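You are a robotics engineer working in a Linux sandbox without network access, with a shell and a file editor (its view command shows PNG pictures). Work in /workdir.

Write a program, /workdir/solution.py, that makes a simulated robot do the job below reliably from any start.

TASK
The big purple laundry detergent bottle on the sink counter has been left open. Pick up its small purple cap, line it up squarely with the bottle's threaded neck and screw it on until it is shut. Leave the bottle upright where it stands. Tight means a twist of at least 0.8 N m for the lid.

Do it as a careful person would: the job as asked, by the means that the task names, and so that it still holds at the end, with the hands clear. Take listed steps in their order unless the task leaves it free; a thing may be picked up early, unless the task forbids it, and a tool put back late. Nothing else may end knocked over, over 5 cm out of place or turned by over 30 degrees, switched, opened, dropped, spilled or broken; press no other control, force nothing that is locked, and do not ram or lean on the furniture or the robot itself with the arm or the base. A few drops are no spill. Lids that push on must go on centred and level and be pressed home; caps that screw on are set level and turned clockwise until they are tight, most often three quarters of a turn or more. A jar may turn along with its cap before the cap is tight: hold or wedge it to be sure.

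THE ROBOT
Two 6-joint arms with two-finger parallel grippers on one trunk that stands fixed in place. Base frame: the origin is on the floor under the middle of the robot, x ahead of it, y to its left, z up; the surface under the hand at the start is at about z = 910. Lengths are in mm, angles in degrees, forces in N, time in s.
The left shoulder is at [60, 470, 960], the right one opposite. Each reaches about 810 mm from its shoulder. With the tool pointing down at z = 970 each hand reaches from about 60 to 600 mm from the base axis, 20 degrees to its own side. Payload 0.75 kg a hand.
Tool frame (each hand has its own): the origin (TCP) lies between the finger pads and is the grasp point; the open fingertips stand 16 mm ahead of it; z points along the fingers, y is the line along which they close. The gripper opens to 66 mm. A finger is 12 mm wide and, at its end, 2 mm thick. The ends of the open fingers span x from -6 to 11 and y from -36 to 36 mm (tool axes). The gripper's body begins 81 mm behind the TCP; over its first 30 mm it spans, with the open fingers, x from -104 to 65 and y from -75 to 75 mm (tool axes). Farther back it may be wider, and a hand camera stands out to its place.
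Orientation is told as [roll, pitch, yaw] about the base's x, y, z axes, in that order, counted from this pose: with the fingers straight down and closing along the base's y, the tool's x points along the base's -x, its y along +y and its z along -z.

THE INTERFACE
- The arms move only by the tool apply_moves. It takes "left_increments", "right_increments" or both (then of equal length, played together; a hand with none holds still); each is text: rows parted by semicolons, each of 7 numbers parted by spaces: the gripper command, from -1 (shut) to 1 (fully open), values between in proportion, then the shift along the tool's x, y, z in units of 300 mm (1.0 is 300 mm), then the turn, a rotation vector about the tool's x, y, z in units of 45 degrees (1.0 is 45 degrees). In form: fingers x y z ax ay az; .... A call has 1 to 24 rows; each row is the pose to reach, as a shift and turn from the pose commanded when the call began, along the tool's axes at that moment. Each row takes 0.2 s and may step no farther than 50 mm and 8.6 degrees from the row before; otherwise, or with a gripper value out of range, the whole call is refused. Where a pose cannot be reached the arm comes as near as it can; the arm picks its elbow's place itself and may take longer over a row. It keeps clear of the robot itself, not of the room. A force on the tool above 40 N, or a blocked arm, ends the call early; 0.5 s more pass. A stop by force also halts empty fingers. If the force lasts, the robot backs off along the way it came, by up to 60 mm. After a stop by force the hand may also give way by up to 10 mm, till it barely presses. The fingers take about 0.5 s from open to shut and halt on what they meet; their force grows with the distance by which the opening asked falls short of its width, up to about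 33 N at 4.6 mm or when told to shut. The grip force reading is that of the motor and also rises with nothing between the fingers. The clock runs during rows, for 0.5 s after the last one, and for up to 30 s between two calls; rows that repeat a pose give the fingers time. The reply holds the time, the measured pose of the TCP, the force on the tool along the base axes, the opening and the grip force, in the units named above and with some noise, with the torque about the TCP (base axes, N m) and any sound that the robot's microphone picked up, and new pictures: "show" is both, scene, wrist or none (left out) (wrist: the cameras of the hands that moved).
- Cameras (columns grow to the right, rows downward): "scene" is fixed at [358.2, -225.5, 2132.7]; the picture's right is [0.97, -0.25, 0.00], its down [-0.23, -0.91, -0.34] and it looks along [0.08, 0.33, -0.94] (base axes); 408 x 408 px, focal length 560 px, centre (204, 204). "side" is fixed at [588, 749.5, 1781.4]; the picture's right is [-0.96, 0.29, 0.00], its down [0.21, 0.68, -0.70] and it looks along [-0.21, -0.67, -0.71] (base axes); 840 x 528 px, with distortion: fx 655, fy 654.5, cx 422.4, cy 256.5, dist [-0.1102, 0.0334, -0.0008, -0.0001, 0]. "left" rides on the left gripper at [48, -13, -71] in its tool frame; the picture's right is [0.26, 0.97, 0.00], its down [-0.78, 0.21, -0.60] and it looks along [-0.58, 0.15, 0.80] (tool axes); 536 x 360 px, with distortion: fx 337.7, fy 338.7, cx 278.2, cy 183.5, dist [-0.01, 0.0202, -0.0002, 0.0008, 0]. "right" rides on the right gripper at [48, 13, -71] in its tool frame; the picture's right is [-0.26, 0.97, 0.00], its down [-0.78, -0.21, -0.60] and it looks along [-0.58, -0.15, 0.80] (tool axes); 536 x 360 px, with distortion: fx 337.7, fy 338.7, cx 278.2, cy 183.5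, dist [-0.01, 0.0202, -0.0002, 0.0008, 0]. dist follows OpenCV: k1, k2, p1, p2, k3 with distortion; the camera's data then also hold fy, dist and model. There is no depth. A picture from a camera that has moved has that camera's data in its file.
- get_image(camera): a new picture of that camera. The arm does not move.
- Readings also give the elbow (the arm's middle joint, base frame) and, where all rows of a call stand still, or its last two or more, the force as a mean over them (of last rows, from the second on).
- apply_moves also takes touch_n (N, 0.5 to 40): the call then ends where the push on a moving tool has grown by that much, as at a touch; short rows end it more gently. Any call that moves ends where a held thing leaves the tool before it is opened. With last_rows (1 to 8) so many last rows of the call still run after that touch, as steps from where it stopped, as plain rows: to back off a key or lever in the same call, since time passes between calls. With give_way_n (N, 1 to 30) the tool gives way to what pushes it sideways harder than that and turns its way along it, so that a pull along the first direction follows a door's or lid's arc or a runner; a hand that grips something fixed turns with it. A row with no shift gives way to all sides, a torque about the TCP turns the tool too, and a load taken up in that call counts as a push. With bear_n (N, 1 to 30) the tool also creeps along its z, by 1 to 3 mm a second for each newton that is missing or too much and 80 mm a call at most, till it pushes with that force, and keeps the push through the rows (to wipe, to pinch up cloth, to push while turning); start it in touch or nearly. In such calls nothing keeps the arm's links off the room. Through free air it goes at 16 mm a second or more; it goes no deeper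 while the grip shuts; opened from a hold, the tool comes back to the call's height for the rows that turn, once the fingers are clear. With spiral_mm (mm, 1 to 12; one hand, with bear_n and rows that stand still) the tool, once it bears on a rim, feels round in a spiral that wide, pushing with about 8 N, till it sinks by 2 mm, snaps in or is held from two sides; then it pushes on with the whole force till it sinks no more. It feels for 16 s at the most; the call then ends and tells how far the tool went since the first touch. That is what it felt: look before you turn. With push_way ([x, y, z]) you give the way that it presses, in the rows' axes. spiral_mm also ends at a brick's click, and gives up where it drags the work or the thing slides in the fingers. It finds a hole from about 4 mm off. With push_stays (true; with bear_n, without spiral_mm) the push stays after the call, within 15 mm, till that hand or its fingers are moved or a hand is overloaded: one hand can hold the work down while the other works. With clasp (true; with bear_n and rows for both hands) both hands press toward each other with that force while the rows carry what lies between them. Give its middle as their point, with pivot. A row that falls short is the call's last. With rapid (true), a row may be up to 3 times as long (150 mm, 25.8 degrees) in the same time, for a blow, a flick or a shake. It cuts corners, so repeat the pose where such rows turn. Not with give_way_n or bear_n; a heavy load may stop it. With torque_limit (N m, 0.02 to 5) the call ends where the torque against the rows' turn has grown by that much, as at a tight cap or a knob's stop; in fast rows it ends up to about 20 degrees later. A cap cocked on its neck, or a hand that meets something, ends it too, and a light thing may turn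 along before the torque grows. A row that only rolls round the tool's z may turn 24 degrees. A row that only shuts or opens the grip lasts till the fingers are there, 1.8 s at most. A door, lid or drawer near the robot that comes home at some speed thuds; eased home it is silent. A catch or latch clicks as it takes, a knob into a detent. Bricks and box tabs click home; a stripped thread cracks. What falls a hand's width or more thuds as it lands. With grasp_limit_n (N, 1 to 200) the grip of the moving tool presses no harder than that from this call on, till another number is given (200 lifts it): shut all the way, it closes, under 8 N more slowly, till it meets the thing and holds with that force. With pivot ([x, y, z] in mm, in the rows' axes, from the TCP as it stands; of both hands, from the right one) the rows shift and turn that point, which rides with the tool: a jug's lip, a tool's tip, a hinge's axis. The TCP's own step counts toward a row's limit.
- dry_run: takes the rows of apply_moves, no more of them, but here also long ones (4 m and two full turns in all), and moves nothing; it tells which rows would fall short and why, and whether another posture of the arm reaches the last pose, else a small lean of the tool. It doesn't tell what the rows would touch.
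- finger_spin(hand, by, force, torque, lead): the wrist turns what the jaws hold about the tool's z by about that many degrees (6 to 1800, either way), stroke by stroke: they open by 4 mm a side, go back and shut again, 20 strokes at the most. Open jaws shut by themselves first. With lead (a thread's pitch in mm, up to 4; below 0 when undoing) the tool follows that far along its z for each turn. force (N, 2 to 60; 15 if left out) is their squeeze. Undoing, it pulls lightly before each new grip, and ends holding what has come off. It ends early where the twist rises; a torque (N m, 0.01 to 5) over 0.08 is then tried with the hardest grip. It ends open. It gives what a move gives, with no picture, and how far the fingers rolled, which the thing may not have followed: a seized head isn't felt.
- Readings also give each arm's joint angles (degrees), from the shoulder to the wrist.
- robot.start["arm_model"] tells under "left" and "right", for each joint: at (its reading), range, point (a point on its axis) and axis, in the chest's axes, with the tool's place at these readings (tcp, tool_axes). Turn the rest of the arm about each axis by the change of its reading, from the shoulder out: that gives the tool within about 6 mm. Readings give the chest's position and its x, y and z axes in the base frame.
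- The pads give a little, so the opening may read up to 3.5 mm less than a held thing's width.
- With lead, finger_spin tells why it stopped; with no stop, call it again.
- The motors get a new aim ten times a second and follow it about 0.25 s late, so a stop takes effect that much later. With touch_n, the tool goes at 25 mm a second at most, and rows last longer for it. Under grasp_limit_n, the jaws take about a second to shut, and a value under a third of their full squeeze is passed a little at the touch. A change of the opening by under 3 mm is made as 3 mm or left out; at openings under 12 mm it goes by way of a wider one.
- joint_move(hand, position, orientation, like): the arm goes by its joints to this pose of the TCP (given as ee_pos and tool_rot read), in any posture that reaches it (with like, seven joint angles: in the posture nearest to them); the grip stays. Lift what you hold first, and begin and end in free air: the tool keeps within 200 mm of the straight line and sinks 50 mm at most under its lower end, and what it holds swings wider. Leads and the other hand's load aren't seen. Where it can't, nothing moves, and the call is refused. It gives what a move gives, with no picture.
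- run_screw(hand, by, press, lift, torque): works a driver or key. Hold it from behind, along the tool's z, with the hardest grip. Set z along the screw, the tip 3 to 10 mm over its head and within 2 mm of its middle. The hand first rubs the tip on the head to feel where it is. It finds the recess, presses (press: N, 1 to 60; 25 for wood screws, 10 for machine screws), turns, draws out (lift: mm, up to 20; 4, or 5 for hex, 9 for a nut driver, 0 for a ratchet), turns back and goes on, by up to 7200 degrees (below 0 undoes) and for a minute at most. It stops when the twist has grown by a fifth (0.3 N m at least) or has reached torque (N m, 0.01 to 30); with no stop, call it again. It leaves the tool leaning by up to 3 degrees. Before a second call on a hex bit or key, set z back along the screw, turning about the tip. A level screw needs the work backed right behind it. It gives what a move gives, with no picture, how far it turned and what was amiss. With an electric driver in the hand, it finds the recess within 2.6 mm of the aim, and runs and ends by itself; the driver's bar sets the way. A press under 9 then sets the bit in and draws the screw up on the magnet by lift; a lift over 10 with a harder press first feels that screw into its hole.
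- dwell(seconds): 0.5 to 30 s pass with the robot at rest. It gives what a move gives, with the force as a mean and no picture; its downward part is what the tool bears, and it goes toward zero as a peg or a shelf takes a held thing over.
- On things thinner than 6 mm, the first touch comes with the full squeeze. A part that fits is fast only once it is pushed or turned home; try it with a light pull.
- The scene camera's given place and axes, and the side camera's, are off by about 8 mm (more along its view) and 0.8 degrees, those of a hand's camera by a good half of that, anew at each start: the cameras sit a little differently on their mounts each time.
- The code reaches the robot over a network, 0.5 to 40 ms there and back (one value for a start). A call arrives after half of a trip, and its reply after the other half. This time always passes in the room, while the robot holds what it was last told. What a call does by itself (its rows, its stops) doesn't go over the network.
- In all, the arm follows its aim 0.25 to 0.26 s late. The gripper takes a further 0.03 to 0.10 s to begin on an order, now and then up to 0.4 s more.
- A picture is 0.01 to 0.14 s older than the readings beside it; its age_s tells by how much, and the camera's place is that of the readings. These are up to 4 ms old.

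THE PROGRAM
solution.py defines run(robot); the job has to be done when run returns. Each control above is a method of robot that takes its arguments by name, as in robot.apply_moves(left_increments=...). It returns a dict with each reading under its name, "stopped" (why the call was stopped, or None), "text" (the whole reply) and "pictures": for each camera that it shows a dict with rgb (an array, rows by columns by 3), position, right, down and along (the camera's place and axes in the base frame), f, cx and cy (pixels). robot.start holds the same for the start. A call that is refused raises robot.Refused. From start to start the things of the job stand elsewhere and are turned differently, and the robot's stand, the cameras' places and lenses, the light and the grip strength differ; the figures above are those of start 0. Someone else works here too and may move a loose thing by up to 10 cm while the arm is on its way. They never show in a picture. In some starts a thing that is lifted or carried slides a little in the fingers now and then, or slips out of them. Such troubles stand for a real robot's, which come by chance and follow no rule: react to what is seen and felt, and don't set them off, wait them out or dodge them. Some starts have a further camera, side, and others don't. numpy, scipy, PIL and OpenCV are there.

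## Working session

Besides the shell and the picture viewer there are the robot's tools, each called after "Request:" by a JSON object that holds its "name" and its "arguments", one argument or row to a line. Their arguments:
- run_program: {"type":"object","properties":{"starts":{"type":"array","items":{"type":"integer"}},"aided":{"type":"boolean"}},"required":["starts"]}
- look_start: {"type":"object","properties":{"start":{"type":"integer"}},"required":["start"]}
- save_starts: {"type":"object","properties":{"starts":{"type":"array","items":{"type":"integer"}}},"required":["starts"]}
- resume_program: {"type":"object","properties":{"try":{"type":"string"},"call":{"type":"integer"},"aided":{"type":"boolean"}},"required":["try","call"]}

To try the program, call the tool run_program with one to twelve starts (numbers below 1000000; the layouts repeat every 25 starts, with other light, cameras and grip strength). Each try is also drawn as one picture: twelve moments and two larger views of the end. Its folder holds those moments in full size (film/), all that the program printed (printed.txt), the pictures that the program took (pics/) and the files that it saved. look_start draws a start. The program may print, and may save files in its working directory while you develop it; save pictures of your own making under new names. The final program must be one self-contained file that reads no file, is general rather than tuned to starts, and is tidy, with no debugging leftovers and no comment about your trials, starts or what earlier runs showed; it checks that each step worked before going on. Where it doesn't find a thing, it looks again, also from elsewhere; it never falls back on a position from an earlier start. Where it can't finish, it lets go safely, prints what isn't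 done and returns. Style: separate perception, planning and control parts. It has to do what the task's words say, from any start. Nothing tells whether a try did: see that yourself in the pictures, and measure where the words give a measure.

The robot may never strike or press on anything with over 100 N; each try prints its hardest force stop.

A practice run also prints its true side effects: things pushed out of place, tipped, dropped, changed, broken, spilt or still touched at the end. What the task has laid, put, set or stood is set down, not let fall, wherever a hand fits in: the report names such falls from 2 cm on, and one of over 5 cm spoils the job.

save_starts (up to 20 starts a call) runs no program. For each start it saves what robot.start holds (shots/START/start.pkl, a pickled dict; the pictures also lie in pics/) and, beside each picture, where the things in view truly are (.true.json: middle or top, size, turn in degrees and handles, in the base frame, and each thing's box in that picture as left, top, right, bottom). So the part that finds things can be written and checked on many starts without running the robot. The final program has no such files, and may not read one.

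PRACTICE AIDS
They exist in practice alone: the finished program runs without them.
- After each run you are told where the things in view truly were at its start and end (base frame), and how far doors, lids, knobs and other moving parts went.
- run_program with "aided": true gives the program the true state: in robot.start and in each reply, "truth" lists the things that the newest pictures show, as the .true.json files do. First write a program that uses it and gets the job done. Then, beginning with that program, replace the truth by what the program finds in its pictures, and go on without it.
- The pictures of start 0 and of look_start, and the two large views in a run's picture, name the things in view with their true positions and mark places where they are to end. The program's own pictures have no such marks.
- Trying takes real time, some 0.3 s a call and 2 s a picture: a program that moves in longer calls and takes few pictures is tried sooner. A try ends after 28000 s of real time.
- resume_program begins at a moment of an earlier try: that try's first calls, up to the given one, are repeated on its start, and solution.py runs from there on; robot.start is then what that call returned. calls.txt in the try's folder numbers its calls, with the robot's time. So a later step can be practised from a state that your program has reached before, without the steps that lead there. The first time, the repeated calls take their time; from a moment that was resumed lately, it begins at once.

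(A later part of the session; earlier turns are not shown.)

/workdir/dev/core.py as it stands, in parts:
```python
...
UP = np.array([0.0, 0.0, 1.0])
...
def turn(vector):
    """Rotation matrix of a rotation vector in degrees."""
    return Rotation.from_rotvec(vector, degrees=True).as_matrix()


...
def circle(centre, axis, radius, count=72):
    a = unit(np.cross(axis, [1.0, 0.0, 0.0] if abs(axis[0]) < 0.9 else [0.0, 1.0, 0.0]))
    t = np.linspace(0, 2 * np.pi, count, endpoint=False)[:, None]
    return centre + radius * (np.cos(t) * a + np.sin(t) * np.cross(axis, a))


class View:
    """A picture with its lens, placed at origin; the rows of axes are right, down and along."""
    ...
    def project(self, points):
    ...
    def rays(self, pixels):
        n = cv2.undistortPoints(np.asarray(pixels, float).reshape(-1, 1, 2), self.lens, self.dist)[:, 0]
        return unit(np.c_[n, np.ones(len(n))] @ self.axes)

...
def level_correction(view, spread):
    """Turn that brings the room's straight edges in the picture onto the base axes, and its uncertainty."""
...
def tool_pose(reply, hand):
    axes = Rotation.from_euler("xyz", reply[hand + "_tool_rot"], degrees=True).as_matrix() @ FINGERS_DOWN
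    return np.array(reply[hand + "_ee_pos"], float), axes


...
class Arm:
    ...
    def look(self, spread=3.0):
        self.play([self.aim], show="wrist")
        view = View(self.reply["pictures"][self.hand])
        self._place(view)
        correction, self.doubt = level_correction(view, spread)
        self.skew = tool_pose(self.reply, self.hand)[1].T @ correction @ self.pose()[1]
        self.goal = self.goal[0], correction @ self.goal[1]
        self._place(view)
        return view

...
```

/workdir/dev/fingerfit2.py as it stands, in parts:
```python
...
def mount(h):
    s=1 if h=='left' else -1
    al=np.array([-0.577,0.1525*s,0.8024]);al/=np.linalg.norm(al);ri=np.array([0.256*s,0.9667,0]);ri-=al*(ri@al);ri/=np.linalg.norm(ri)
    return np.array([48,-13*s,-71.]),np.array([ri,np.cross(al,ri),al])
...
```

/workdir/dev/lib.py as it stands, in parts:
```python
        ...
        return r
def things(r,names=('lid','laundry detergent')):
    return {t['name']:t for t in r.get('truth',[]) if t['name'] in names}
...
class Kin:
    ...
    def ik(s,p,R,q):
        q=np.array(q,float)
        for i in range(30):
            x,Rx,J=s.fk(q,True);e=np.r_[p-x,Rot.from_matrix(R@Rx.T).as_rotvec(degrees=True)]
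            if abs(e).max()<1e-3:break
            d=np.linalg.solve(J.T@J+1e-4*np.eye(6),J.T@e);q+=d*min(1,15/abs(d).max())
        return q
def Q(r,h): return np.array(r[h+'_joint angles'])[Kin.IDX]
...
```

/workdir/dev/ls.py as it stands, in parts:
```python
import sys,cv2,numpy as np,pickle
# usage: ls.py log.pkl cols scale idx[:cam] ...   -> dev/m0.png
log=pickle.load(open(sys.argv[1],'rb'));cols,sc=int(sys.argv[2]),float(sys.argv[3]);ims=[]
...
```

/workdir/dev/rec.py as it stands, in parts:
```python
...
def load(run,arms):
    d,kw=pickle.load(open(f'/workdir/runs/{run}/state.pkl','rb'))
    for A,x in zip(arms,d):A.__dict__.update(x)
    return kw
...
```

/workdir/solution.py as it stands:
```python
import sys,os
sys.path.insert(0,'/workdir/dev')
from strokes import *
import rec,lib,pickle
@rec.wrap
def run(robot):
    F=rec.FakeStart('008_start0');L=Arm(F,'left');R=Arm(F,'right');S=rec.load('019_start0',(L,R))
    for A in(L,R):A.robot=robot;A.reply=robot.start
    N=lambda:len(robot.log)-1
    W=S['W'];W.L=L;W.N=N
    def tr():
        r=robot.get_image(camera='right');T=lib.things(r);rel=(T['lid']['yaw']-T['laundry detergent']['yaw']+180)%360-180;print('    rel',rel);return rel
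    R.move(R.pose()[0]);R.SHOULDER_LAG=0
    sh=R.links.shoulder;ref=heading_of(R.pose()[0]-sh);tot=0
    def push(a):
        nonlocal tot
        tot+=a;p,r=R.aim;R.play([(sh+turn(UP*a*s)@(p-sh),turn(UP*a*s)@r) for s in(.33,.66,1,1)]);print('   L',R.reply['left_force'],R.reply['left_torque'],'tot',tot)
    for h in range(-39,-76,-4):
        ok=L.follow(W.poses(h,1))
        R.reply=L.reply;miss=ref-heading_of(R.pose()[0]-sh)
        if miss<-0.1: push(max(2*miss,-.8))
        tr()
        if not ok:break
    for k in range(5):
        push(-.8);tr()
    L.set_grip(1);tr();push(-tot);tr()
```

```bash
cd /workdir; cat > dev/kin3.py <<'E'
import sys,pickle
sys.path.insert(0,'/workdir/dev')
from core import *
import lib
np.set_printoptions(precision=2,suppress=True,linewidth=200,sign=' ',floatmode='fixed')
log=pickle.load(open(sys.argv[1],'rb'));h=sys.argv[2];K=lib.Kin(log[0],h)
p,R=tool_pose(log[0],h);qa=lib.Q(log[0],h);qm=qa.copy()
for i,r in enumerate(log[1:],1):
    n,kw=r['call']
    if h+'_increments' not in kw: continue
    rows=np.array([[float(v) for v in s.split()] for s in kw[h+'_increments'].split(';')])
    p,R=p+R@rows[-1,1:4]*300,R@turn(rows[-1,4:]*45)
    q=lib.Q(r,h);qa=K.ik(p,R,q)
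    print(i,len(rows),'dq',np.round(q-qm,1),'lag',qa-q,'q',np.round(q).astype(int),r['stopped'] or '');qm=q
    if r['stopped']:p,R=tool_pose(r,h)
E
python3 dev/kin3.py runs/008_start0/log.pkl left | cut -c1-170; python3 -c "
import pickle;s=pickle.load(open('/workdir/runs/008_start0/log.pkl','rb'))[0];print(s['arm_model']['left'])"
```

```text
1 13 dq [  8.50 -10.90  10.40   6.20 -54.20  -7.50] lag [ 0.06 -0.99  0.59  0.31 -0.75 -0.08] q [  9 -30 101   6  55  -7] 
2 1 dq [ 0.00  0.00  0.00  0.00  0.00  0.00] lag [ 0.06 -0.99  0.59  0.31 -0.75 -0.08] q [  9 -30 101   6  55  -7] 
3 1 dq [ 0.00  0.00  0.00  0.00  0.00  0.00] lag [ 0.06 -0.99  0.59  0.31 -0.75 -0.08] q [  9 -30 101   6  55  -7] 
7 8 dq [20.20  9.00  0.80 -3.40 -7.80  4.80] lag [ 0.06  0.66 -0.63  0.59 -0.41 -0.28] q [ 29 -21 102   3  47  -3] 
8 2 dq [ 0.20  0.70 -0.50 -0.30 -0.10  0.30] lag [ 0.14  0.53 -0.81  0.57 -0.22 -0.19] q [ 29 -20 102   2  47  -2] 
9 2 dq [ 0.20  0.10 -0.60 -0.20  0.00  0.20] lag [ 0.03  0.55 -0.58  0.65  0.03 -0.24] q [ 29 -20 101   2  47  -2] 
10 2 dq [-0.10  0.00 -0.30  0.70  0.20 -0.70] lag [ 0.13 -0.58 -0.28 -0.05 -0.17  0.46] q [ 29 -20 101   3  47  -3] 
11 2 dq [ 0.00  0.00  0.10  0.20  0.00 -0.10] lag [-0.07 -0.69  0.19  0.00 -0.61  0.24] q [ 29 -20 101   3  47  -3] 
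12 1 dq [ 0.00  0.00  0.00  0.00 -0.10  0.00] lag [-0.07 -0.69  0.19  0.00 -0.51  0.24] q [ 29 -20 101   3  47  -3] 
13 5 dq [ -0.60   9.40  -0.20   1.70 -18.20  -2.20] lag [-0.10  0.29 -0.38  0.33 -0.72  0.14] q [ 28 -11 100   5  29  -5] 
14 2 dq [ 0.00  0.00 -0.10 -0.50 -0.20  0.30] lag [-0.10 -1.07 -0.28  0.83 -0.52 -0.16] q [ 28 -11 100   4  28  -5] 
15 2 dq [ 0.00  0.00 -0.10  0.00  0.10  0.00] lag [-0.13 -1.18 -0.32  0.84 -0.37 -0.17] q [ 28 -11 100   4  29  -5] 
16 2 dq [ 0.00  0.00 -0.10  0.10  0.20  0.00] lag [-0.17 -1.28 -0.28  0.77 -0.40 -0.21] q [ 28 -11 100   4  29  -5] 
17 1 dq [ 0.00 -0.10 -0.10  0.00  0.00  0.00] lag [-0.17 -1.18 -0.18  0.77 -0.40 -0.21] q [ 28 -11 100   4  29  -5] 
18 3 dq [ 0.10  5.50 -4.40 -0.70 -0.80  1.10] lag [-0.21  0.76 -1.28  0.72 -0.04 -0.35] q [29 -6 96  4 28 -4] 
19 2 dq [-0.10  0.60 -1.10  0.10  0.00 -0.10] lag [-0.22  0.54 -0.86  0.78  0.28 -0.43] q [28 -5 95  4 28 -4] 
20 2 dq [-0.20  0.00 -0.40  0.50  0.30 -0.60] lag [-0.03 -0.98 -0.46  0.28 -0.02  0.17] q [28 -5 94  4 28 -4] 
21 2 dq [ 0.00 -0.10  0.00  0.00  0.00  0.00] lag [ 0.00 -1.01  0.24  0.32 -0.59  0.13] q [28 -5 94  4 28 -4] 
22 2 dq [ 0.00  0.00  0.60  0.00 -0.50 -0.10] lag [ 0.04 -1.14  0.36  0.34 -0.68  0.20] q [28 -5 95  4 28 -4] 
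23 1 dq [ 0.00  0.00  0.00  0.00  0.00  0.00] lag [ 0.04 -1.14  0.36  0.34 -0.68  0.20] q [28 -5 95  4 28 -4] 
24 9 dq [ -0.60 -27.30  13.80  -0.90  13.40   1.00] lag [-0.78 -0.85  0.09  1.70  0.16 -1.16] q [ 28 -32 109   3  41  -4] 
58 13 dq [ 29.50  24.00  -9.70  -1.90 -13.60   2.10] lag [-0.13  0.45 -1.01  1.36 -0.22 -0.97] q [57 -8 99  2 28 -1] 
59 2 dq [ 0.20  0.10 -1.00 -0.50  0.40  0.30] lag [-0.08  0.53 -1.21  1.30  0.40 -0.65] q [57 -8 98  1 28 -1] 
60 2 dq [ 0.20  0.20 -0.40 -0.30  0.20  0.40] lag [-0.14  0.35 -1.00  1.33  0.35 -0.74] q [58 -8 98  1 28 -1] 
61 2 dq [ 0.30  0.00 -0.30 -0.70  0.40  0.80] lag [-0.44 -1.08 -0.70  2.03 -0.05 -1.54] q [58 -8 97  0 29  0] 
62 2 dq [ 0.00 -0.10 -0.10  0.20  0.10 -0.10] lag [-0.63 -1.08 -0.29  2.18 -0.35 -1.84] q [58 -8 97  0 29  0] 
63 1 dq [ 0.00  0.00  0.00  0.00  0.00  0.00] lag [-0.63 -1.08 -0.29  2.18 -0.35 -1.84] q [58 -8 97  0 29  0] 
64 4 dq [ -1.00  12.60 -14.20   2.00   1.70  -2.50] lag [-0.42  0.16 -0.57  1.23 -0.08 -0.69] q [57  4 83  2 30 -2] 
65 2 dq [ 0.00  0.00 -0.40 -0.10  0.30  0.00] lag [-0.42 -1.56 -0.17  1.33 -0.38 -0.69] q [57  4 82  2 31 -2] 
66 2 dq [ 0.00  0.00  0.00  0.10  0.00 -0.20] lag [-0.59 -1.78  0.34  1.57 -0.65 -0.87] q [57  4 82  2 31 -3] 
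67 2 dq [-0.20  0.00  0.40  0.40  0.00 -0.40] lag [-0.58 -1.99  0.48  1.53 -0.96 -0.88] q [57  4 83  3 31 -3] 
68 2 dq [ 0.00 -0.10  0.00  0.00  0.00  0.00] lag [-0.65 -1.98  0.47  1.64 -0.86 -1.01] q [57  4 83  3 31 -3] 
69 1 dq [ 0.00  0.00  0.00  0.00 -0.10  0.00] lag [-0.65 -1.98  0.47  1.64 -0.76 -1.01] q [57  4 83  3 31 -3] 
70 3 dq [ 0.00  6.20 -7.20  0.10  0.90 -0.50] lag [-0.44 -0.01 -0.68  1.30  0.17 -0.19] q [57 10 76  3 32 -4] 
71 2 dq [ 0.00  0.30 -0.70 -0.20  0.70  0.10] lag [-0.38 -0.20 -0.76  1.33  0.13 -0.08] q [57 11 75  2 32 -4] 
72 2 dq [-0.10  0.00 -0.30  0.60  0.70 -0.50] lag [-0.28 -2.05 -0.46  0.73 -0.57  0.42] q [57 11 75  3 33 -4] 
73 2 dq [ 0.00  0.00 -0.50  0.10  0.60 -0.30] lag [-0.23 -1.98 -0.52  0.50 -0.69  0.87] q [57 11 74  3 34 -4] 
74 2 dq [ 0.10  0.00 -0.40  0.00  0.40  0.00] lag [-0.32 -1.80 -0.56  0.45 -0.82  0.92] q [57 11 74  3 34 -4] 
75 1 dq [ 0.00  0.00  0.00  0.00  0.00  0.00] lag [-0.32 -1.80 -0.56  0.45 -0.82  0.92] q [57 11 74  3 34 -4] 
76 7 dq [-0.10  4.10 -4.40 -0.30 -0.30 -0.20] lag [-0.34  0.61 -0.73  1.26 -0.59  0.73] q [57 15 69  3 34 -4] 
77 2 dq [-0.10  0.20  0.00  0.10 -0.50 -0.10] lag [-0.17  0.72 -0.39  1.12 -0.75  0.87] q [56 15 69  3 33 -5] 
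78 2 dq [ 0.00  0.40 -0.10  0.00 -0.70  0.10] lag [-0.07  0.37  0.43  1.04 -0.82  0.86] q [56 16 69  3 32 -4] 
79 2 dq [ 0.00  0.10  0.20  0.10 -0.20  0.00] lag [-0.07 -1.70  0.23  0.94 -0.62  0.86] q [56 16 70  3 32 -4] 
80 2 dq [ 0.10 -0.40  0.60 -0.40 -0.20  0.60] lag [ 0.00 -1.64  0.49  1.10 -0.94  0.52] q [57 15 70  3 32 -4] 
81 1 dq [ 0.00 -0.10  0.10  0.00 -0.10  0.00] lag [ 0.00 -1.54  0.39  1.10 -0.84  0.52] q [57 15 70  3 32 -4] 
83 1 dq [-0.20  0.00  0.30  0.20 -0.30 -1.40] lag [ 0.20 -1.54  0.09  0.90 -0.54  1.92] q [56 15 70  3 32 -5] 
87 1 dq [ 0.40 -0.10  0.20  0.50 -0.20  1.60] lag [-0.20 -1.44 -0.11  0.40 -0.34  0.32] q [57 15 71  3 31 -4] 
88 15 dq [-27.80 -25.70  22.30  -0.80   3.40   1.10] lag [-0.58 -1.52  0.31  1.10  0.01 -0.79] q [ 29 -11  93   3  35  -3] 
89 1 dq [ 0.00  0.00  0.00  0.00  0.10  0.00] lag [-0.58 -1.52  0.31  1.10 -0.09 -0.79] q [ 29 -11  93   3  35  -3] 
90 5 dq [  0.00  15.10 -15.30   0.00   0.40   0.20] lag [-0.24 -0.05  0.14  0.54 -0.21 -0.31] q [29  4 78  3 35 -2] 
91 2 dq [-0.10  0.00 -0.20 -0.30  0.30  0.00] lag [-0.14 -1.76  0.34  0.84 -0.51 -0.31] q [29  4 78  2 36 -2] 
92 2 dq [ 0.00  0.00  0.00  0.10  0.30  0.00] lag [-0.36 -1.86  0.08  1.06 -0.44 -0.66] q [29  4 78  2 36 -2] 
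93 2 dq [-0.20 -0.10  0.00  0.50  0.10 -0.50] lag [-0.41 -1.80 -0.29  0.89 -0.12 -0.53] q [29  4 78  3 36 -3] 
94 2 dq [-0.10  0.00 -0.30  0.10  0.40 -0.10] lag [-0.37 -1.79 -0.32  0.86 -0.19 -0.50] q [29  4 77  3 36 -3] 
95 1 dq [ 0.00  0.00  0.00  0.00  0.00  0.00] lag [-0.37 -1.79 -0.32  0.86 -0.19 -0.50] q [29  4 77  3 36 -3] 
{'at': [0.1, -19.32, 0.0, 90.76, -0.11, 108.86, 0.14], 'range': [[-175.0, 175.0], [-104.0, 70.0], [0.0, 0.0], [2.0, 178.0], [-175.0, 175.0], [-105.0, 126.0], [-175.0, 175.0]], 'point': [[60.0, 470.0, -48.1], [60.0, 470.0, 0.0], [60.0, 470.0, 0.0], [16.9, 470.1, 302.8], [206.5, 469.7, 366.5], [301.3, 469.6, 398.3], [300.8, 469.8, 293.6]], 'axis': [[0.0, 0.0, -1.0], [0.0018, 1.0, 0.0], [0.0, 0.0, 0.0], [0.0018, 1.0, 0.0], [-0.948, 0.0017, -0.3183], [0.0012, 1.0, 0.0018], [0.0052, -0.0018, 1.0]], 'slides': [False, False, False, False, False, False, False], 'tcp': [300.4, 469.9, 198.6], 'tool_axes': [[-1.0, -0.0021, 0.0044], [-0.0021, 1.0, 0.0018], [-0.0044, 0.0018, -1.0]]}
```

```bash
cd /workdir
cat > dev/bt.py <<'E'
import sys,pickle,json,time
sys.path.insert(0,'/workdir/dev')
from core import *
import lib
np.set_printoptions(precision=1,suppress=True,linewidth=200)
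SECTIONS=[(252,0,26,26,26),(244,0,26,26,26),(232,-1,32,30,31),(224,-5,40,34,34),(212,-5,57,40,28),(197,0,78,45,28),(187,0,82,46,28),(122,0,82,46,28),(114,0,82,46,78),(102,0,82.5,46,83),(0,0,82.5,46,83)]
HANDLE=[(39,224),(44,200),(54,188),(65,186),(66.5,117)]
HANDLE=[(28,252-39),(52,252-44),(64,252-54),(66.5,252-65),(66.5,252-135)]
def parts(S=SECTIONS):
    t=np.linspace(0,2*np.pi,24,endpoint=False)
    rings=[np.c_[np.minimum(c+a*np.cos(t),cut),b*np.sin(t),np.full(24,z)] for z,c,a,b,cut in S]
    ball=11*np.vstack([circle(np.zeros(3),ax,1,8) for ax in np.eye(3)])
    knots=[ball+[e,0,z] for e,z in HANDLE]
    return np.array([np.vstack(p) for c in(rings,knots) for p in zip(c,c[1:])])
P=parts()
def sil(v,x,P=P):
    px=v.project(P@turn(UP*x[3]).T+x[:3]);m=np.zeros(v.bright.shape,np.uint8)
    for p in np.round(px*8).astype(np.int32):cv2.fillConvexPoly(m,cv2.convexHull(p),1,8,3)
    return m
def weights(v,lam=.6): return np.where(v.purple,1,np.where(v.bright<70,0,-lam)).astype(np.float32)
def climb(score,x,steps,rounds=4):
    x=np.array(x,float);best=score(x)
    for k in range(rounds):
        better=True
        while better:
            better=False
            for d in np.vstack([steps,-steps])/2**k:
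                s=score(x+d)
                if s>best:x,best,better=x+d,s,True
    return x,best
if __name__=='__main__':
    ims=[]
    for n in range(40):
        s=pickle.load(open(f'shots/{n}/start.pkl','rb'));T={t['name']:t for t in json.load(open(f'shots/{n}/pics/000_scene.true.json'))['things']}
        v=View(s['pictures']['scene']);W=weights(v);b=T['laundry detergent'];t0=time.time()
        cnt,lab,st,cen=cv2.connectedComponentsWithStats(cv2.morphologyEx(v.purple.astype(np.uint8),cv2.MORPH_OPEN,np.ones((3,3))))
        o=np.argsort(-st[1:,4])+1;r=v.rays(cen[o[0]])[0];g=v.origin+r*(1070-v.origin[2])/r[2]
        sc=lambda x:cv2.mean(W,sil(v,x))[0]*sil(v,x).sum() if 0 else float((W*sil(v,x)).sum())
        steps=np.diag([8.,8,0,10])[[0,1,3]]
        R=sorted([climb(sc,[g[0],g[1],910,y],steps,1) for y in range(0,360,45)],key=lambda r:-r[1])
        x,best=climb(sc,R[0][0],steps,3);alt=max([r[1] for r in R if abs((r[0][3]-x[3]+180)%360-180)>40])
        print(n,st[o[:5],4],x[:2]-b['centre'][:2],'dyaw %.0f'%((x[3]-b['yaw']+180)%360-180),'score %.2f alt %.2f'%(best/sil(v,x).sum(),alt/sil(v,x).sum()),'%.1fs'%(time.time()-t0))
        im=v.rgb[:,:,::-1].copy();c=v.project(x[:3]+[0,0,140]).astype(int);im=cv2.copyMakeBorder(im,70,70,70,70,0)[c[1]:c[1]+140,c[0]:c[0]+140];m=cv2.copyMakeBorder(sil(v,x),70,70,70,70,0)[c[1]:c[1]+140,c[0]:c[0]+140]
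        im=cv2.resize(im,None,fx=2,fy=2);m=cv2.resize(m,None,fx=2,fy=2,interpolation=0);cv2.drawContours(im,cv2.findContours(m,1,1)[0],-1,(0,255,255),1);cv2.putText(im,str(n),(3,15),0,.5,(0,0,255));ims.append(im)
    cv2.imwrite('dev/m0.png',np.vstack([np.hstack(ims[k:k+5]) for k in range(0,25,5)]))
E
python3 dev/bt.py
```

```text
0 [3643  547   16] [9.4 5.5] dyaw -2 score 0.63 alt 0.59 0.1s
1 [3274  520] [-13.5 -18. ] dyaw 6 score 0.80 alt 0.71 0.1s
2 [3272  571] [-4.5 -5.9] dyaw -7 score 0.71 alt 0.68 0.1s
3 [3354  534] [-8.4 -3.9] dyaw 3 score 0.77 alt 0.72 0.1s
4 [3606  520] [-8.6 11.9] dyaw 2 score 0.66 alt 0.63 0.1s
5 [3005  538] [3.4 5.9] dyaw 6 score 0.78 alt 0.74 0.1s
6 [2997  495] [-9.1 -7.9] dyaw -2 score 0.76 alt 0.69 0.1s
7 [3567  554] [ 8.2 -6.1] dyaw -4 score 0.70 alt 0.65 0.1s
8 [3350  553] [12.  -1.2] dyaw 0 score 0.56 alt 0.54 0.1s
9 [4218  604] [-1.  -6.3] dyaw 0 score 0.73 alt 0.68 0.1s
10 [2290  476] [-1.7 -9.1] dyaw -4 score 0.50 alt 0.46 0.1s
11 [3052  524] [11.   6.8] dyaw 166 score 0.66 alt 0.65 0.1s
12 [4226  594] [5.8 1.2] dyaw 1 score 0.67 alt 0.65 0.1s
13 [3489  542] [10.6 22.8] dyaw -6 score 0.74 alt 0.70 0.1s
14 [3272  526] [ 5.9 14.9] dyaw 4 score 0.79 alt 0.75 0.1s
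15 [3429  577] [-5.1 14.7] dyaw -4 score 0.77 alt 0.70 0.1s
16 [3389  561] [ 4.3 -0.9] dyaw -4 score 0.70 alt 0.65 0.1s
17 [3159  533] [12.2 -0.2] dyaw -2 score 0.86 alt 0.83 0.1s
18 [3335  528] [-5.3 24.1] dyaw -6 score 0.77 alt 0.69 0.1s
19 [3938  576] [-6.7 21.8] dyaw -2 score 0.69 alt 0.65 0.1s
20 [3503  559] [ 25.2 -10.9] dyaw -4 score 0.70 alt 0.64 0.1s
21 [3010  535] [ -0.3 -11.1] dyaw 0 score 0.88 alt 0.83 0.1s
22 [3605  561] [  2.9 -12.1] dyaw 2 score 0.84 alt 0.80 0.1s
23 [2808  499] [-2.9 -9.4] dyaw 166 score 0.69 alt 0.68 0.1s
24 [1935  508] [-4.6 27. ] dyaw -164 score 0.42 alt 0.38 0.1s
25 [2932  519] [8.5 1.8] dyaw -4 score 0.74 alt 0.71 0.1s
26 [3463  536] [ -6.9 -10.7] dyaw 6 score 0.76 alt 0.71 0.1s
27 [1440  197] [-1.6 14.9] dyaw -2 score 0.63 alt 0.61 0.1s
28 [3866  554] [-5.2 16.7] dyaw -2 score 0.67 alt 0.63 0.1s
29 [3321  513] [-3.  -1.9] dyaw -0 score 0.68 alt 0.64 0.1s
30 [3408  563] [-10.5  -2.3] dyaw 0 score 0.78 alt 0.72 0.1s
31 [2920  482] [ 6.1 -2.1] dyaw -7 score 0.72 alt 0.66 0.1s
32 [3584  531] [6.3 2.9] dyaw 1 score 0.67 alt 0.63 0.1s
33 [2905  522] [ 26.4 -15.9] dyaw -4 score 0.59 alt 0.56 0.1s
34 [2785  508] [-18.6  -0.6] dyaw -5 score 0.62 alt 0.59 0.1s
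35 [3336  526] [ 1.6 -4.3] dyaw 163 score 0.66 alt 0.66 0.1s
36 [1479  214] [-3.3 12.3] dyaw -4 score 0.68 alt 0.64 0.1s
37 [4072  564] [-5.9 -8.7] dyaw 1 score 0.68 alt 0.65 0.1s
38 [4325  594] [14.9 14.2] dyaw -3 score 0.75 alt 0.71 0.1s
39 [3445  567] [-7.3 -5.8] dyaw -1 score 0.82 alt 0.78 0.1s
```

View /workdir/dev/m0.png

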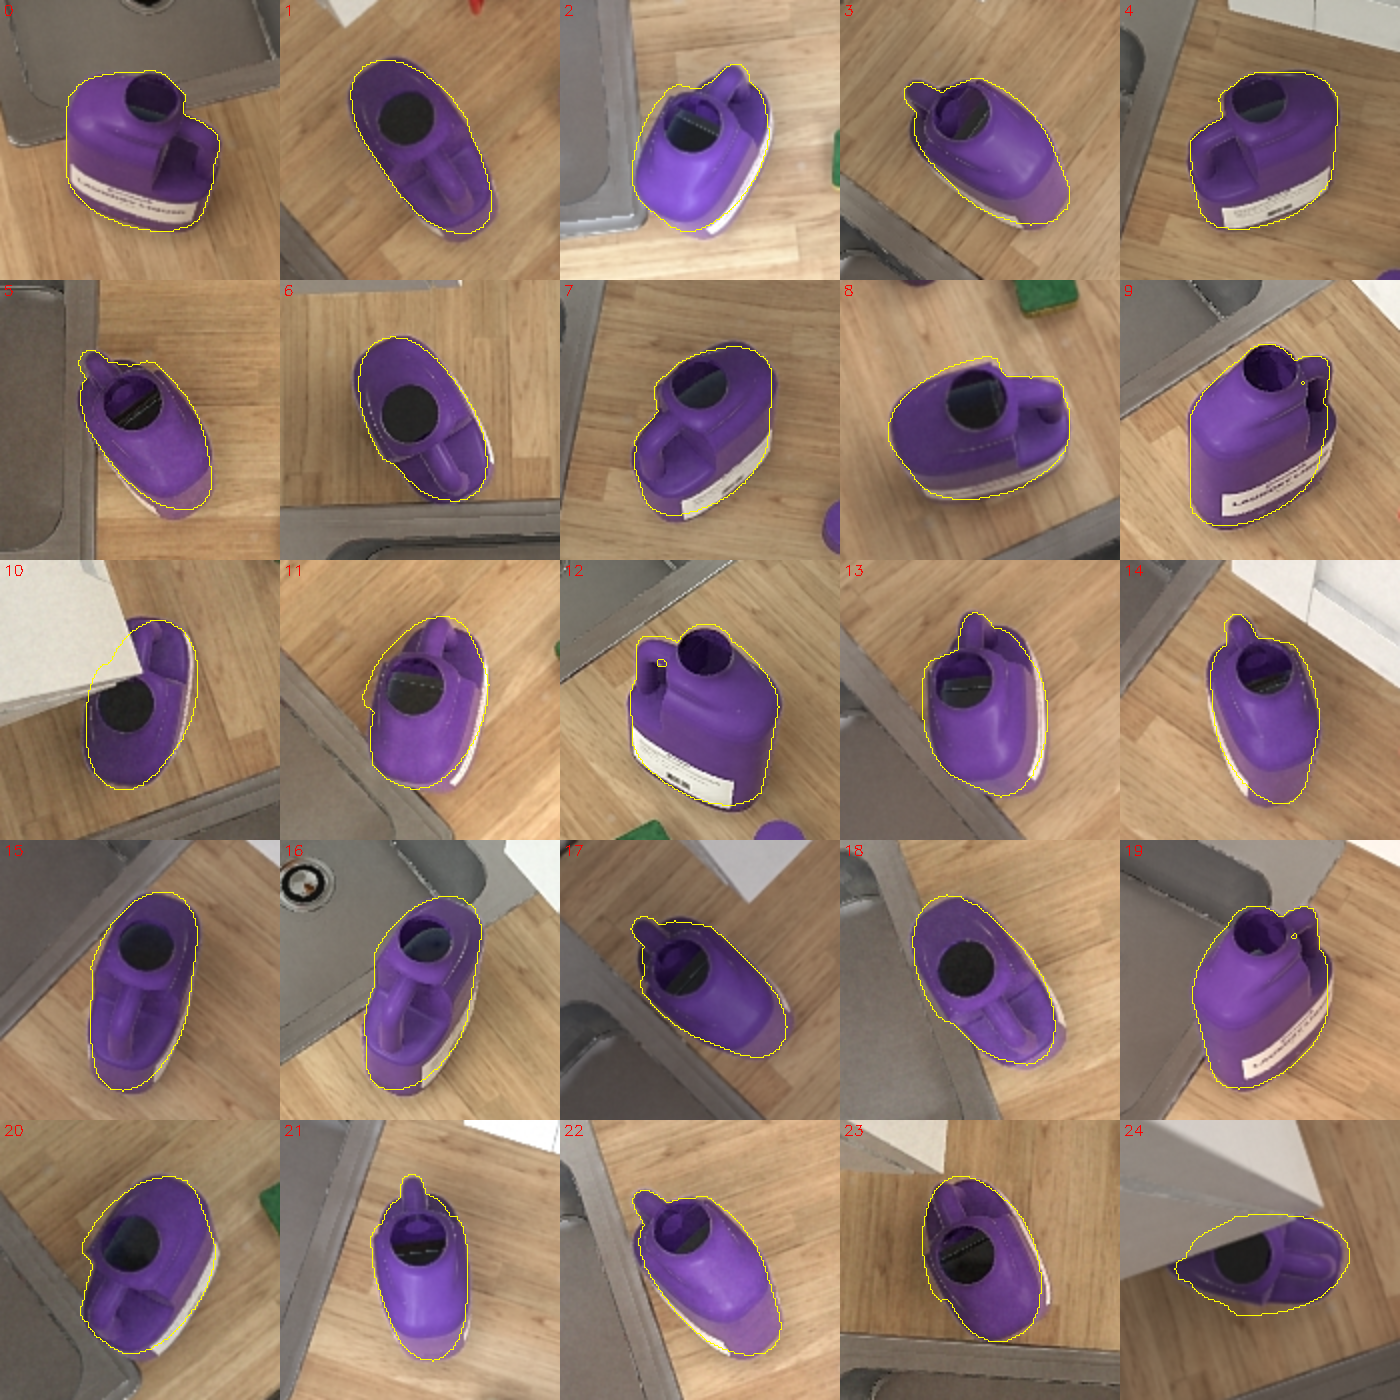

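```bash
cd /workdir; cat > dev/bt2.py <<'E'
from bt import *
mounts=[d['mount'] for d in pickle.load(open('runs/008_start0/state.pkl','rb'))[0]]
D=[];seen=set()
for run in ['008','012','015','016','017','018']:
    log=pickle.load(open(f'runs/{run}_start0/log.pkl','rb'))
    for i,r in enumerate(log):
        if i==0 or 'right' not in (r.get('pictures') or {}):continue
        T=lib.things(r);p,R=tool_pose(r,'right');v=View(r['pictures']['right']);mount=mounts[1]
        if 'laundry detergent' not in T:continue
        b=T['laundry detergent'];key=(round(b['yaw']/12),tuple(np.round(p/30)))
        if key in seen or b['tilt']>0 or np.linalg.norm(p[:2]-b['centre'][:2])>350:continue
        seen.add(key)
        def place(R): v.origin,v.axes=p+R@mount[0],mount[1]@R.T
        place(R);c,d=level_correction(v,3);place(c@R)
        D.append((v,b,T.get('lid'),run,i));print(run,i,b['centre'],b['yaw'],v.origin,lib.ypr(c@R),round(d,2))
pickle.dump(D,open('dev/bt2.pkl','wb'))
ims=[]
for v,b,lid,run,i in D[:16]:
    W=weights(v);sc=lambda x:float((W*sil(v,x)).sum())
    x,best=climb(sc,[*b['centre'][:2],910,b['yaw']],np.diag([6.,6,6,0])[:3]);print(x[:3]-[*b['centre'][:2],910])
    im=v.rgb[:,:,::-1].copy();cv2.drawContours(im,cv2.findContours(sil(v,x),1,1)[0],-1,(0,255,255),1);ims.append(cv2.resize(im[::-1,::-1],None,fx=.75,fy=.75,interpolation=3))
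while len(ims)%4:ims.append(ims[0]*0)
cv2.imwrite('dev/m0.png',np.vstack([np.hstack(ims[k:k+4]) for k in range(0,len(ims),4)]))
E
cd /workdir; PYTHONPATH=dev python3 dev/bt2.py
```

```text
Traceback (most recent call last):
  File "/workdir/dev/bt2.py", line 1, in <module>
    from bt import *
  File "/workdir/dev/bt.py", line 3, in <module>
    from core import *
  File "/workdir/dev/core.py", line 1, in <module>
    import cv2
ModuleNotFoundError: No module named 'cv2'
```

View /workdir/dev/m0.png

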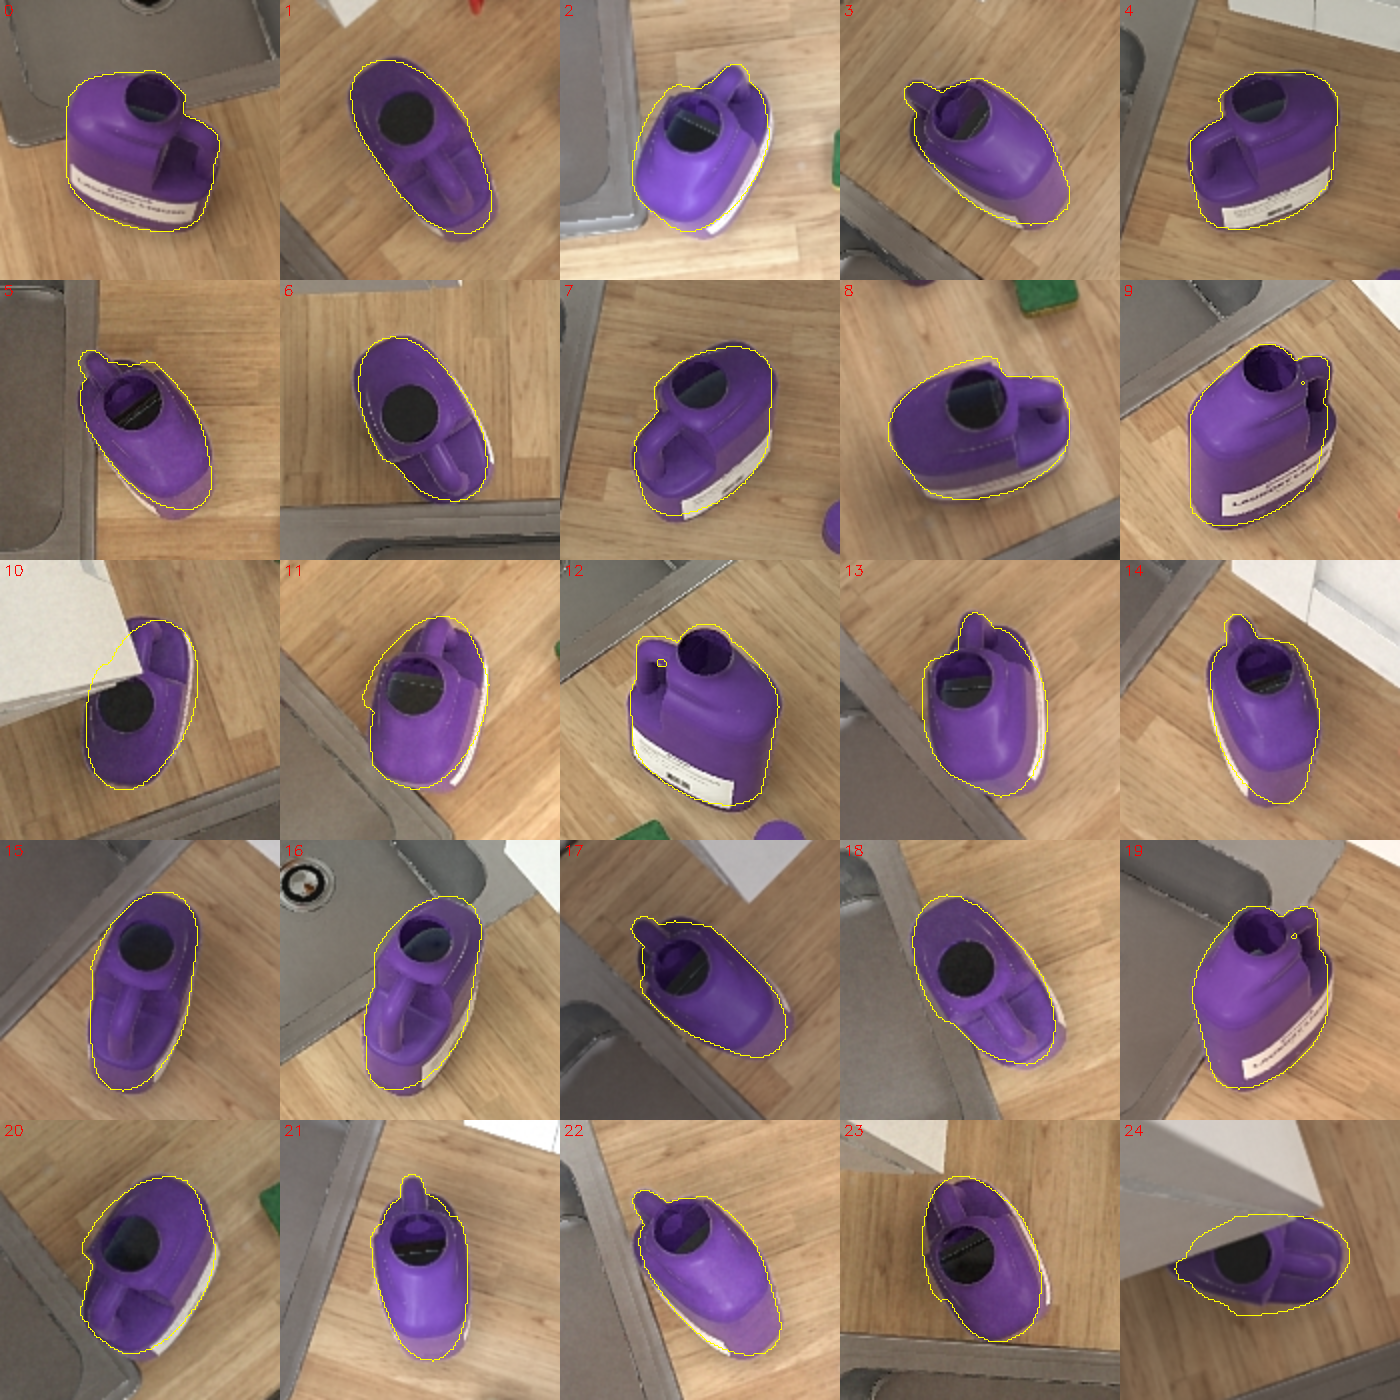

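```bash
cd /workdir; python3 dev/bt2.py
```

```text
008 30 [541.0, 192.0, 1051.0] -33.0 [ 423.1 -148.3 1100.2] [39.1 65.2 -1. ] 0.29
008 35 [541.0, 192.0, 1051.0] -33.0 [ 462.6 -116.7 1001.8] [39.4 50.2 -0.2] 0.32
008 41 [541.0, 192.0, 1051.0] -33.0 [482.1 -95.8 987.2] [39.6 50.2 -0.3] 0.4
008 47 [541.0, 192.0, 1051.0] -33.0 [494.4 -86.9 981.2] [39.7 50.1 -0.3] 0.39
008 51 [541.0, 192.0, 1051.0] -33.0 [ 318.4 -159.4 1227.1] [53.5 50.2 -0.6] 0.2
008 57 [541.0, 192.0, 1051.0] -33.0 [ 317.1  -98.  1223.3] [53.3 50.  -1.2] 0.12
008 97 [541.0, 192.0, 1051.0] -33.0 [ 381.9   -8.4 1179.4] [53.7 29.5 -0.2] 0.15Traceback (most recent call last):
  File "/workdir/dev/bt2.py", line 8, in <module>
    T=lib.things(r);p,R=tool_pose(r,'right');v=View(r['pictures']['right']);mount=mounts[1]
                        ~~~~~~~~~^^^^^^^^^^^
  File "/workdir/dev/core.py", line 233, in tool_pose
    axes = Rotation.from_euler("xyz", reply[hand + "_tool_rot"], degrees=True).as_matrix() @ FINGERS_DOWN
                                      ~~~~~^^^^^^^^^^^^^^^^^^^^
KeyError: 'right_tool_rot'
```

```bash
cd /workdir; sed -i "s/        if i==0 or 'right' not in/        if 'right_tool_rot' in r:last=r\n        if i==0 or 'right' not in/; s/p,R=tool_pose(r,'right')/p,R=tool_pose(last,'right')/; s/or b\['tilt'\]>0 or/or b['tilt']>0 or p[0]<300 or (run=='008' and i<90) or/" dev/bt2.py; python3 dev/bt2.py
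```

```text
008 97 [541.0, 192.0, 1051.0] -33.0 [ 381.9   -8.4 1179.4] [53.7 29.5 -0.2] 0.15
012 43 [540.0, 199.0, 1052.0] -42.0 [ 382.7   -5.1 1175.9] [53.7 29.5 -0.3] 0.16
012 112 [515.0, 225.0, 1052.0] 178.0 [ 383.1   -4.7 1174.6] [53.7 29.6 -0.3] 0.14
012 114 [512.0, 222.0, 1052.0] 164.0 [ 383.2   -4.8 1174.7] [53.8 29.7 -0.2] 0.14
016 44 [543.0, 158.0, 1052.0] -57.0 [ 382.6   -5.3 1175.8] [53.7 29.5 -0.3] 0.17
016 64 [542.0, 160.0, 1051.0] -66.0 [ 383.    -5.2 1175.3] [53.8 29.5 -0.3] 0.16
016 72 [543.0, 155.0, 1051.0] -80.0 [ 383.    -5.  1175.2] [53.7 29.5 -0.3] 0.18
016 97 [548.0, 150.0, 1052.0] -92.0 [ 383.2   -5.1 1174.6] [53.7 29.6 -0.4] 0.18
017 24 [549.0, 147.0, 1052.0] -104.0 [ 383.    -4.8 1174.5] [53.8 29.7 -0.3] 0.17
018 6 [541.0, 192.0, 1051.0] -33.0 [ 360.3  -31.9 1200.2] [54.3 45.2 -0.5] 0.18
018 10 [541.0, 192.0, 1051.0] -33.0 [ 323.6  -80.7 1140.9] [53.5 39.8 -0.5] 0.19
018 16 [541.0, 192.0, 1051.0] -33.0 [ 300.9 -113.8 1153.6] [54.3 45.  -0.4] 0.21
[-0.8  5.2  6. ]
[-4.5  2.2  7.5]
[-6. -6.  9.]
[-3.8 -0.8  7.5]
[-3.8  3.   7.5]
[-4.5  3.   9. ]
[-5.2  2.2 11.2]
[-11.2  -0.8  15.8]
[-3.   6.  14.2]
[-3.8  0.8  5.2]
[-3.   2.2  6. ]
[-0.8  5.2  5.2]
```

View /workdir/dev/m0.png

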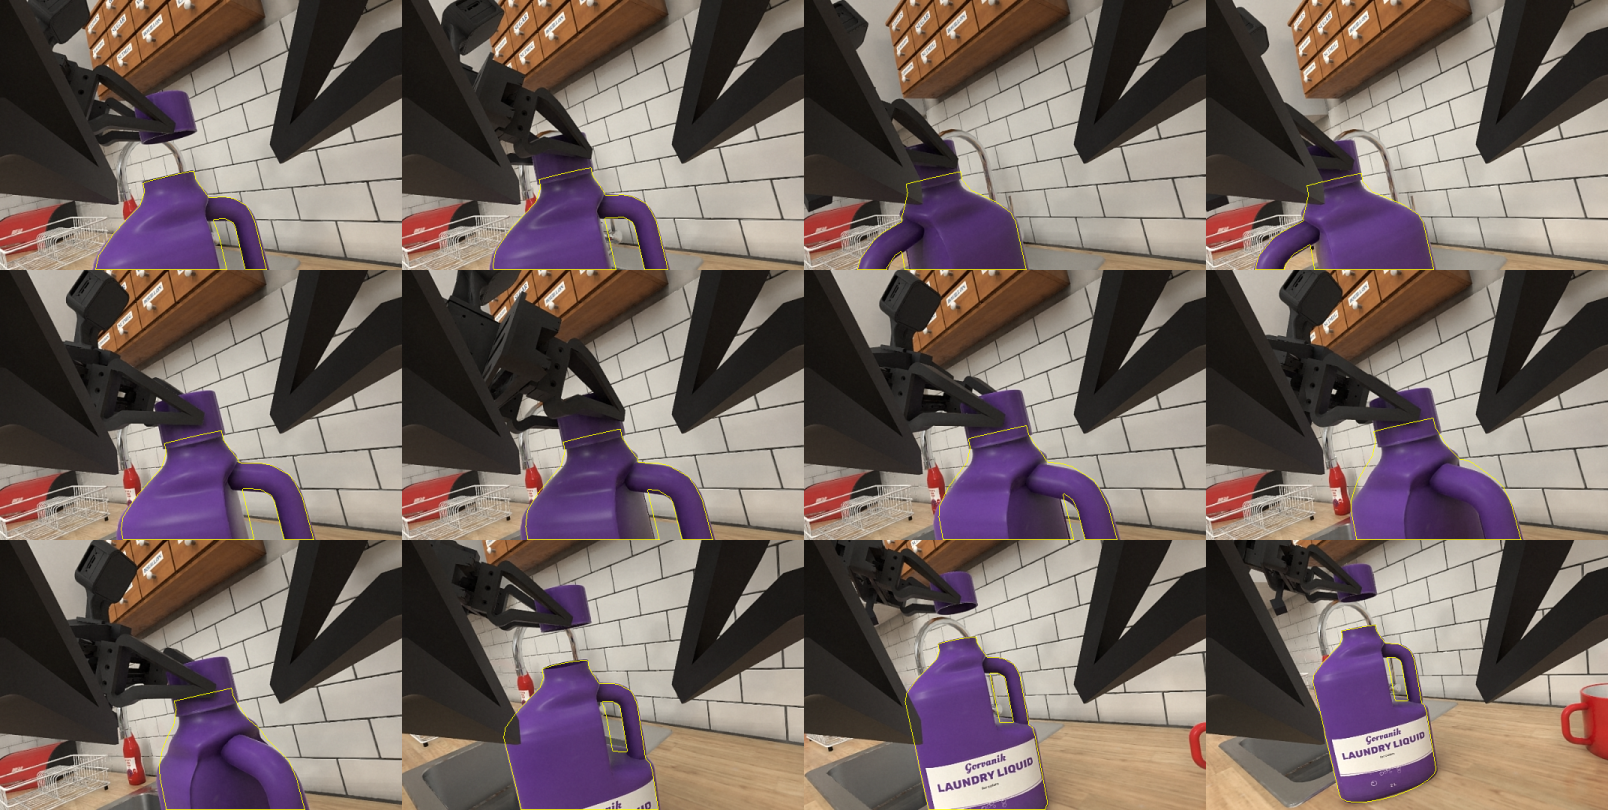

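```bash
cd /workdir; python3 - <<'E'
import json,numpy as np,glob,pickle
np.set_printoptions(precision=0,suppress=True)
for n in range(25):
    T={}
    for f in glob.glob(f'shots/{n}/pics/*.true.json'):
        T.update({t['name']:t for t in json.load(open(f))['things']})
    b=np.array(T['laundry detergent']['centre'][:2]);yaw=T['laundry detergent']['yaw']
    if 'dinner plate' not in T: print(n,b,'no plate');continue
    p=np.array(T['dinner plate']['centre'][:2]);c=p+[60,200];sp=c+[-120,70];mug=c+[188,-16]
    r=b-[60,-470];l=b-[60,470];al=(yaw-np.degrees(np.arctan2(-r[1],-r[0]))+180)%360-180
    print(n,'b',b,'yaw %4.0f al %4.0f'%(yaw,al),'rR %.0f DL %.0f hL %.0f'%(np.hypot(*r),np.hypot(*l),np.degrees(np.arctan2(l[1],l[0]))),'rim %.0f edge %.0f'%(p[1]+522-b[1],b[0]-p[0]+160),'sponge',sp-b,'cap',c-b,'mug %.0f'%np.hypot(*(mug-b)))
s=[pickle.load(open(f'shots/{n}/start.pkl','rb')) for n in range(40)]
print({str(np.round(x['chest axes'],2).tolist()) for x in s},{tuple(np.round(x['chest position'])) for x in s},{x['pictures']['scene']['rgb'].shape for x in s},{x['pictures']['left']['rgb'].shape for x in s})
E
grep -h -A1 "out of reach" runs/0*/out.txt | cut -c1-400 | head -4; cat runs/021_start0/printed.txt | head -20
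```

```text
0 b [541. 192.] yaw  -33 al   93 rR 818 DL 556 hL -30 rim 80 edge 191 sponge [ -91. -172.] cap [  29. -242.] mug 337
1 b [572.  76.] yaw  172 al  -55 rR 749 DL 646 hL -38 rim 146 edge 272 sponge [-172. -106.] cap [ -52. -176.] mug 235
2 b [416. 144.] yaw  -33 al   87 rR 710 DL 483 hL -42 rim 78 edge 116 sponge [ -16. -174.] cap [ 104. -244.] mug 391
3 b [614. 172.] yaw    2 al  133 rR 848 DL 629 hL -28 rim 100 edge 314 sponge [-214. -152.] cap [ -94. -222.] mug 256
4 b [667. 181.] yaw  128 al  -99 rR 890 DL 672 hL -25 rim 141 edge 317 sponge [-217. -111.] cap [ -97. -181.] mug 217
5 b [502. 111.] yaw   37 al  164 rR 730 DL 569 hL -39 rim 61 edge 202 sponge [-102. -191.] cap [  18. -261.] mug 345
6 b [637. 147.] yaw  117 al -110 rR 845 DL 661 hL -29 rim 75 edge 337 sponge [-237. -177.] cap [-117. -247.] mug 272
7 b [624. 170.] yaw  139 al  -90 rR 853 DL 639 hL -28 rim 152 edge 274 sponge [-174. -100.] cap [ -54. -170.] mug 229
8 b [530. 129.] yaw  172 al  -60 rR 761 DL 581 hL -36 rim 93 edge 230 sponge [-130. -159.] cap [ -10. -229.] mug 303
9 b [586. 117.] yaw   -5 al  127 rR 788 DL 633 hL -34 rim 155 edge 286 sponge [-186.  -97.] cap [ -66. -167.] mug 220
10 b [620. 150.] yaw -118 al   14 rR 835 DL 645 hL -30 rim 122 edge 320 sponge [-220. -130.] cap [-100. -200.] mug 233
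11 b [469.   0.] yaw  -56 al   75 rR 623 DL 623 hL -49 rim 72 edge 169 sponge [ -69. -180.] cap [  51. -250.] mug 358
12 b [528. 143.] yaw  109 al -124 rR 771 DL 571 hL -35 rim 179 edge 228 sponge [-128.  -73.] cap [  -8. -143.] mug 240
13 b [568. 209.] yaw  -37 al   90 rR 848 DL 571 hL -27 rim 63 edge 268 sponge [-168. -189.] cap [ -48. -259.] mug 309
14 b [601. 119.] yaw   56 al -171 rR 800 DL 645 hL -33 rim 153 edge 301 sponge [-201.  -99.] cap [ -81. -169.] mug 214
15 b [546.  68.] yaw -158 al  -26 rR 725 DL 631 hL -40 rim 104 edge 246 sponge [-146. -148.] cap [ -26. -218.] mug 285
16 b [564. 210.] yaw -156 al  -29 rR 846 DL 567 hL -27 rim 62 edge 264 sponge [-164. -190.] cap [ -44. -260.] mug 311
17 b [637. 208.] yaw    2 al  132 rR 890 DL 634 hL -24 rim 64 edge 337 sponge [-237. -188.] cap [-117. -258.] mug 283
18 b [535. 273.] yaw -169 al  -46 rR 882 DL 514 hL -23 rim 49 edge 235 sponge [-135. -203.] cap [ -15. -273.] mug 337
19 b [587. 225.] yaw  -13 al  114 rR 872 DL 581 hL -25 rim 47 edge 287 sponge [-187. -205.] cap [ -67. -275.] mug 315
20 b [430. 152.] yaw  111 al -128 rR 724 DL 488 hL -41 rim 70 edge 130 sponge [ -30. -182.] cap [  90. -252.] mug 386
21 b [589. 217.] yaw   25 al  153 rR 867 DL 586 hL -26 rim 105 edge 239 sponge [-139. -147.] cap [ -19. -217.] mug 288
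22 b [532. 204.] yaw   26 al  151 rR 823 DL 542 hL -29 rim 68 edge 232 sponge [-132. -184.] cap [ -12. -254.] mug 322
23 b [587. 133.] yaw  -59 al   72 rR 801 DL 626 hL -33 rim 89 edge 287 sponge [-187. -163.] cap [ -67. -233.] mug 277
24 b [660. 189.] yaw  149 al  -79 rR 891 DL 663 hL -25 rim 133 edge 360 sponge [-260. -119.] cap [-140. -189.] mug 211
{'[[1.0, 0.0, 0.0], [0.0, 1.0, 0.0], [0.0, 0.0, 1.0]]'} {(np.float64(-0.0), np.float64(0.0), np.float64(960.0))} {(408, 408, 3)} {(360, 536, 3)}
   TXT right hand out of reach, approached as far as the arm can: row 2 (row 2: the arm can't take that pose from this posture; short by 3.0 mm and 2.0 degrees)
#26 t34 r n2 p[480.5, -273.2, 951.5] ypr[24.2 39.2  2.7] F[-3 -3  4] T[-0.09, 0.33, 0.21] g66.0/0 q[ 24   2 125  33   3 -31]  
--
   TXT right hand out of reach, approached as far as the arm can: row 10 (row 10: the arm is stretched; short by 4.0 mm and 0.0 degrees)
```

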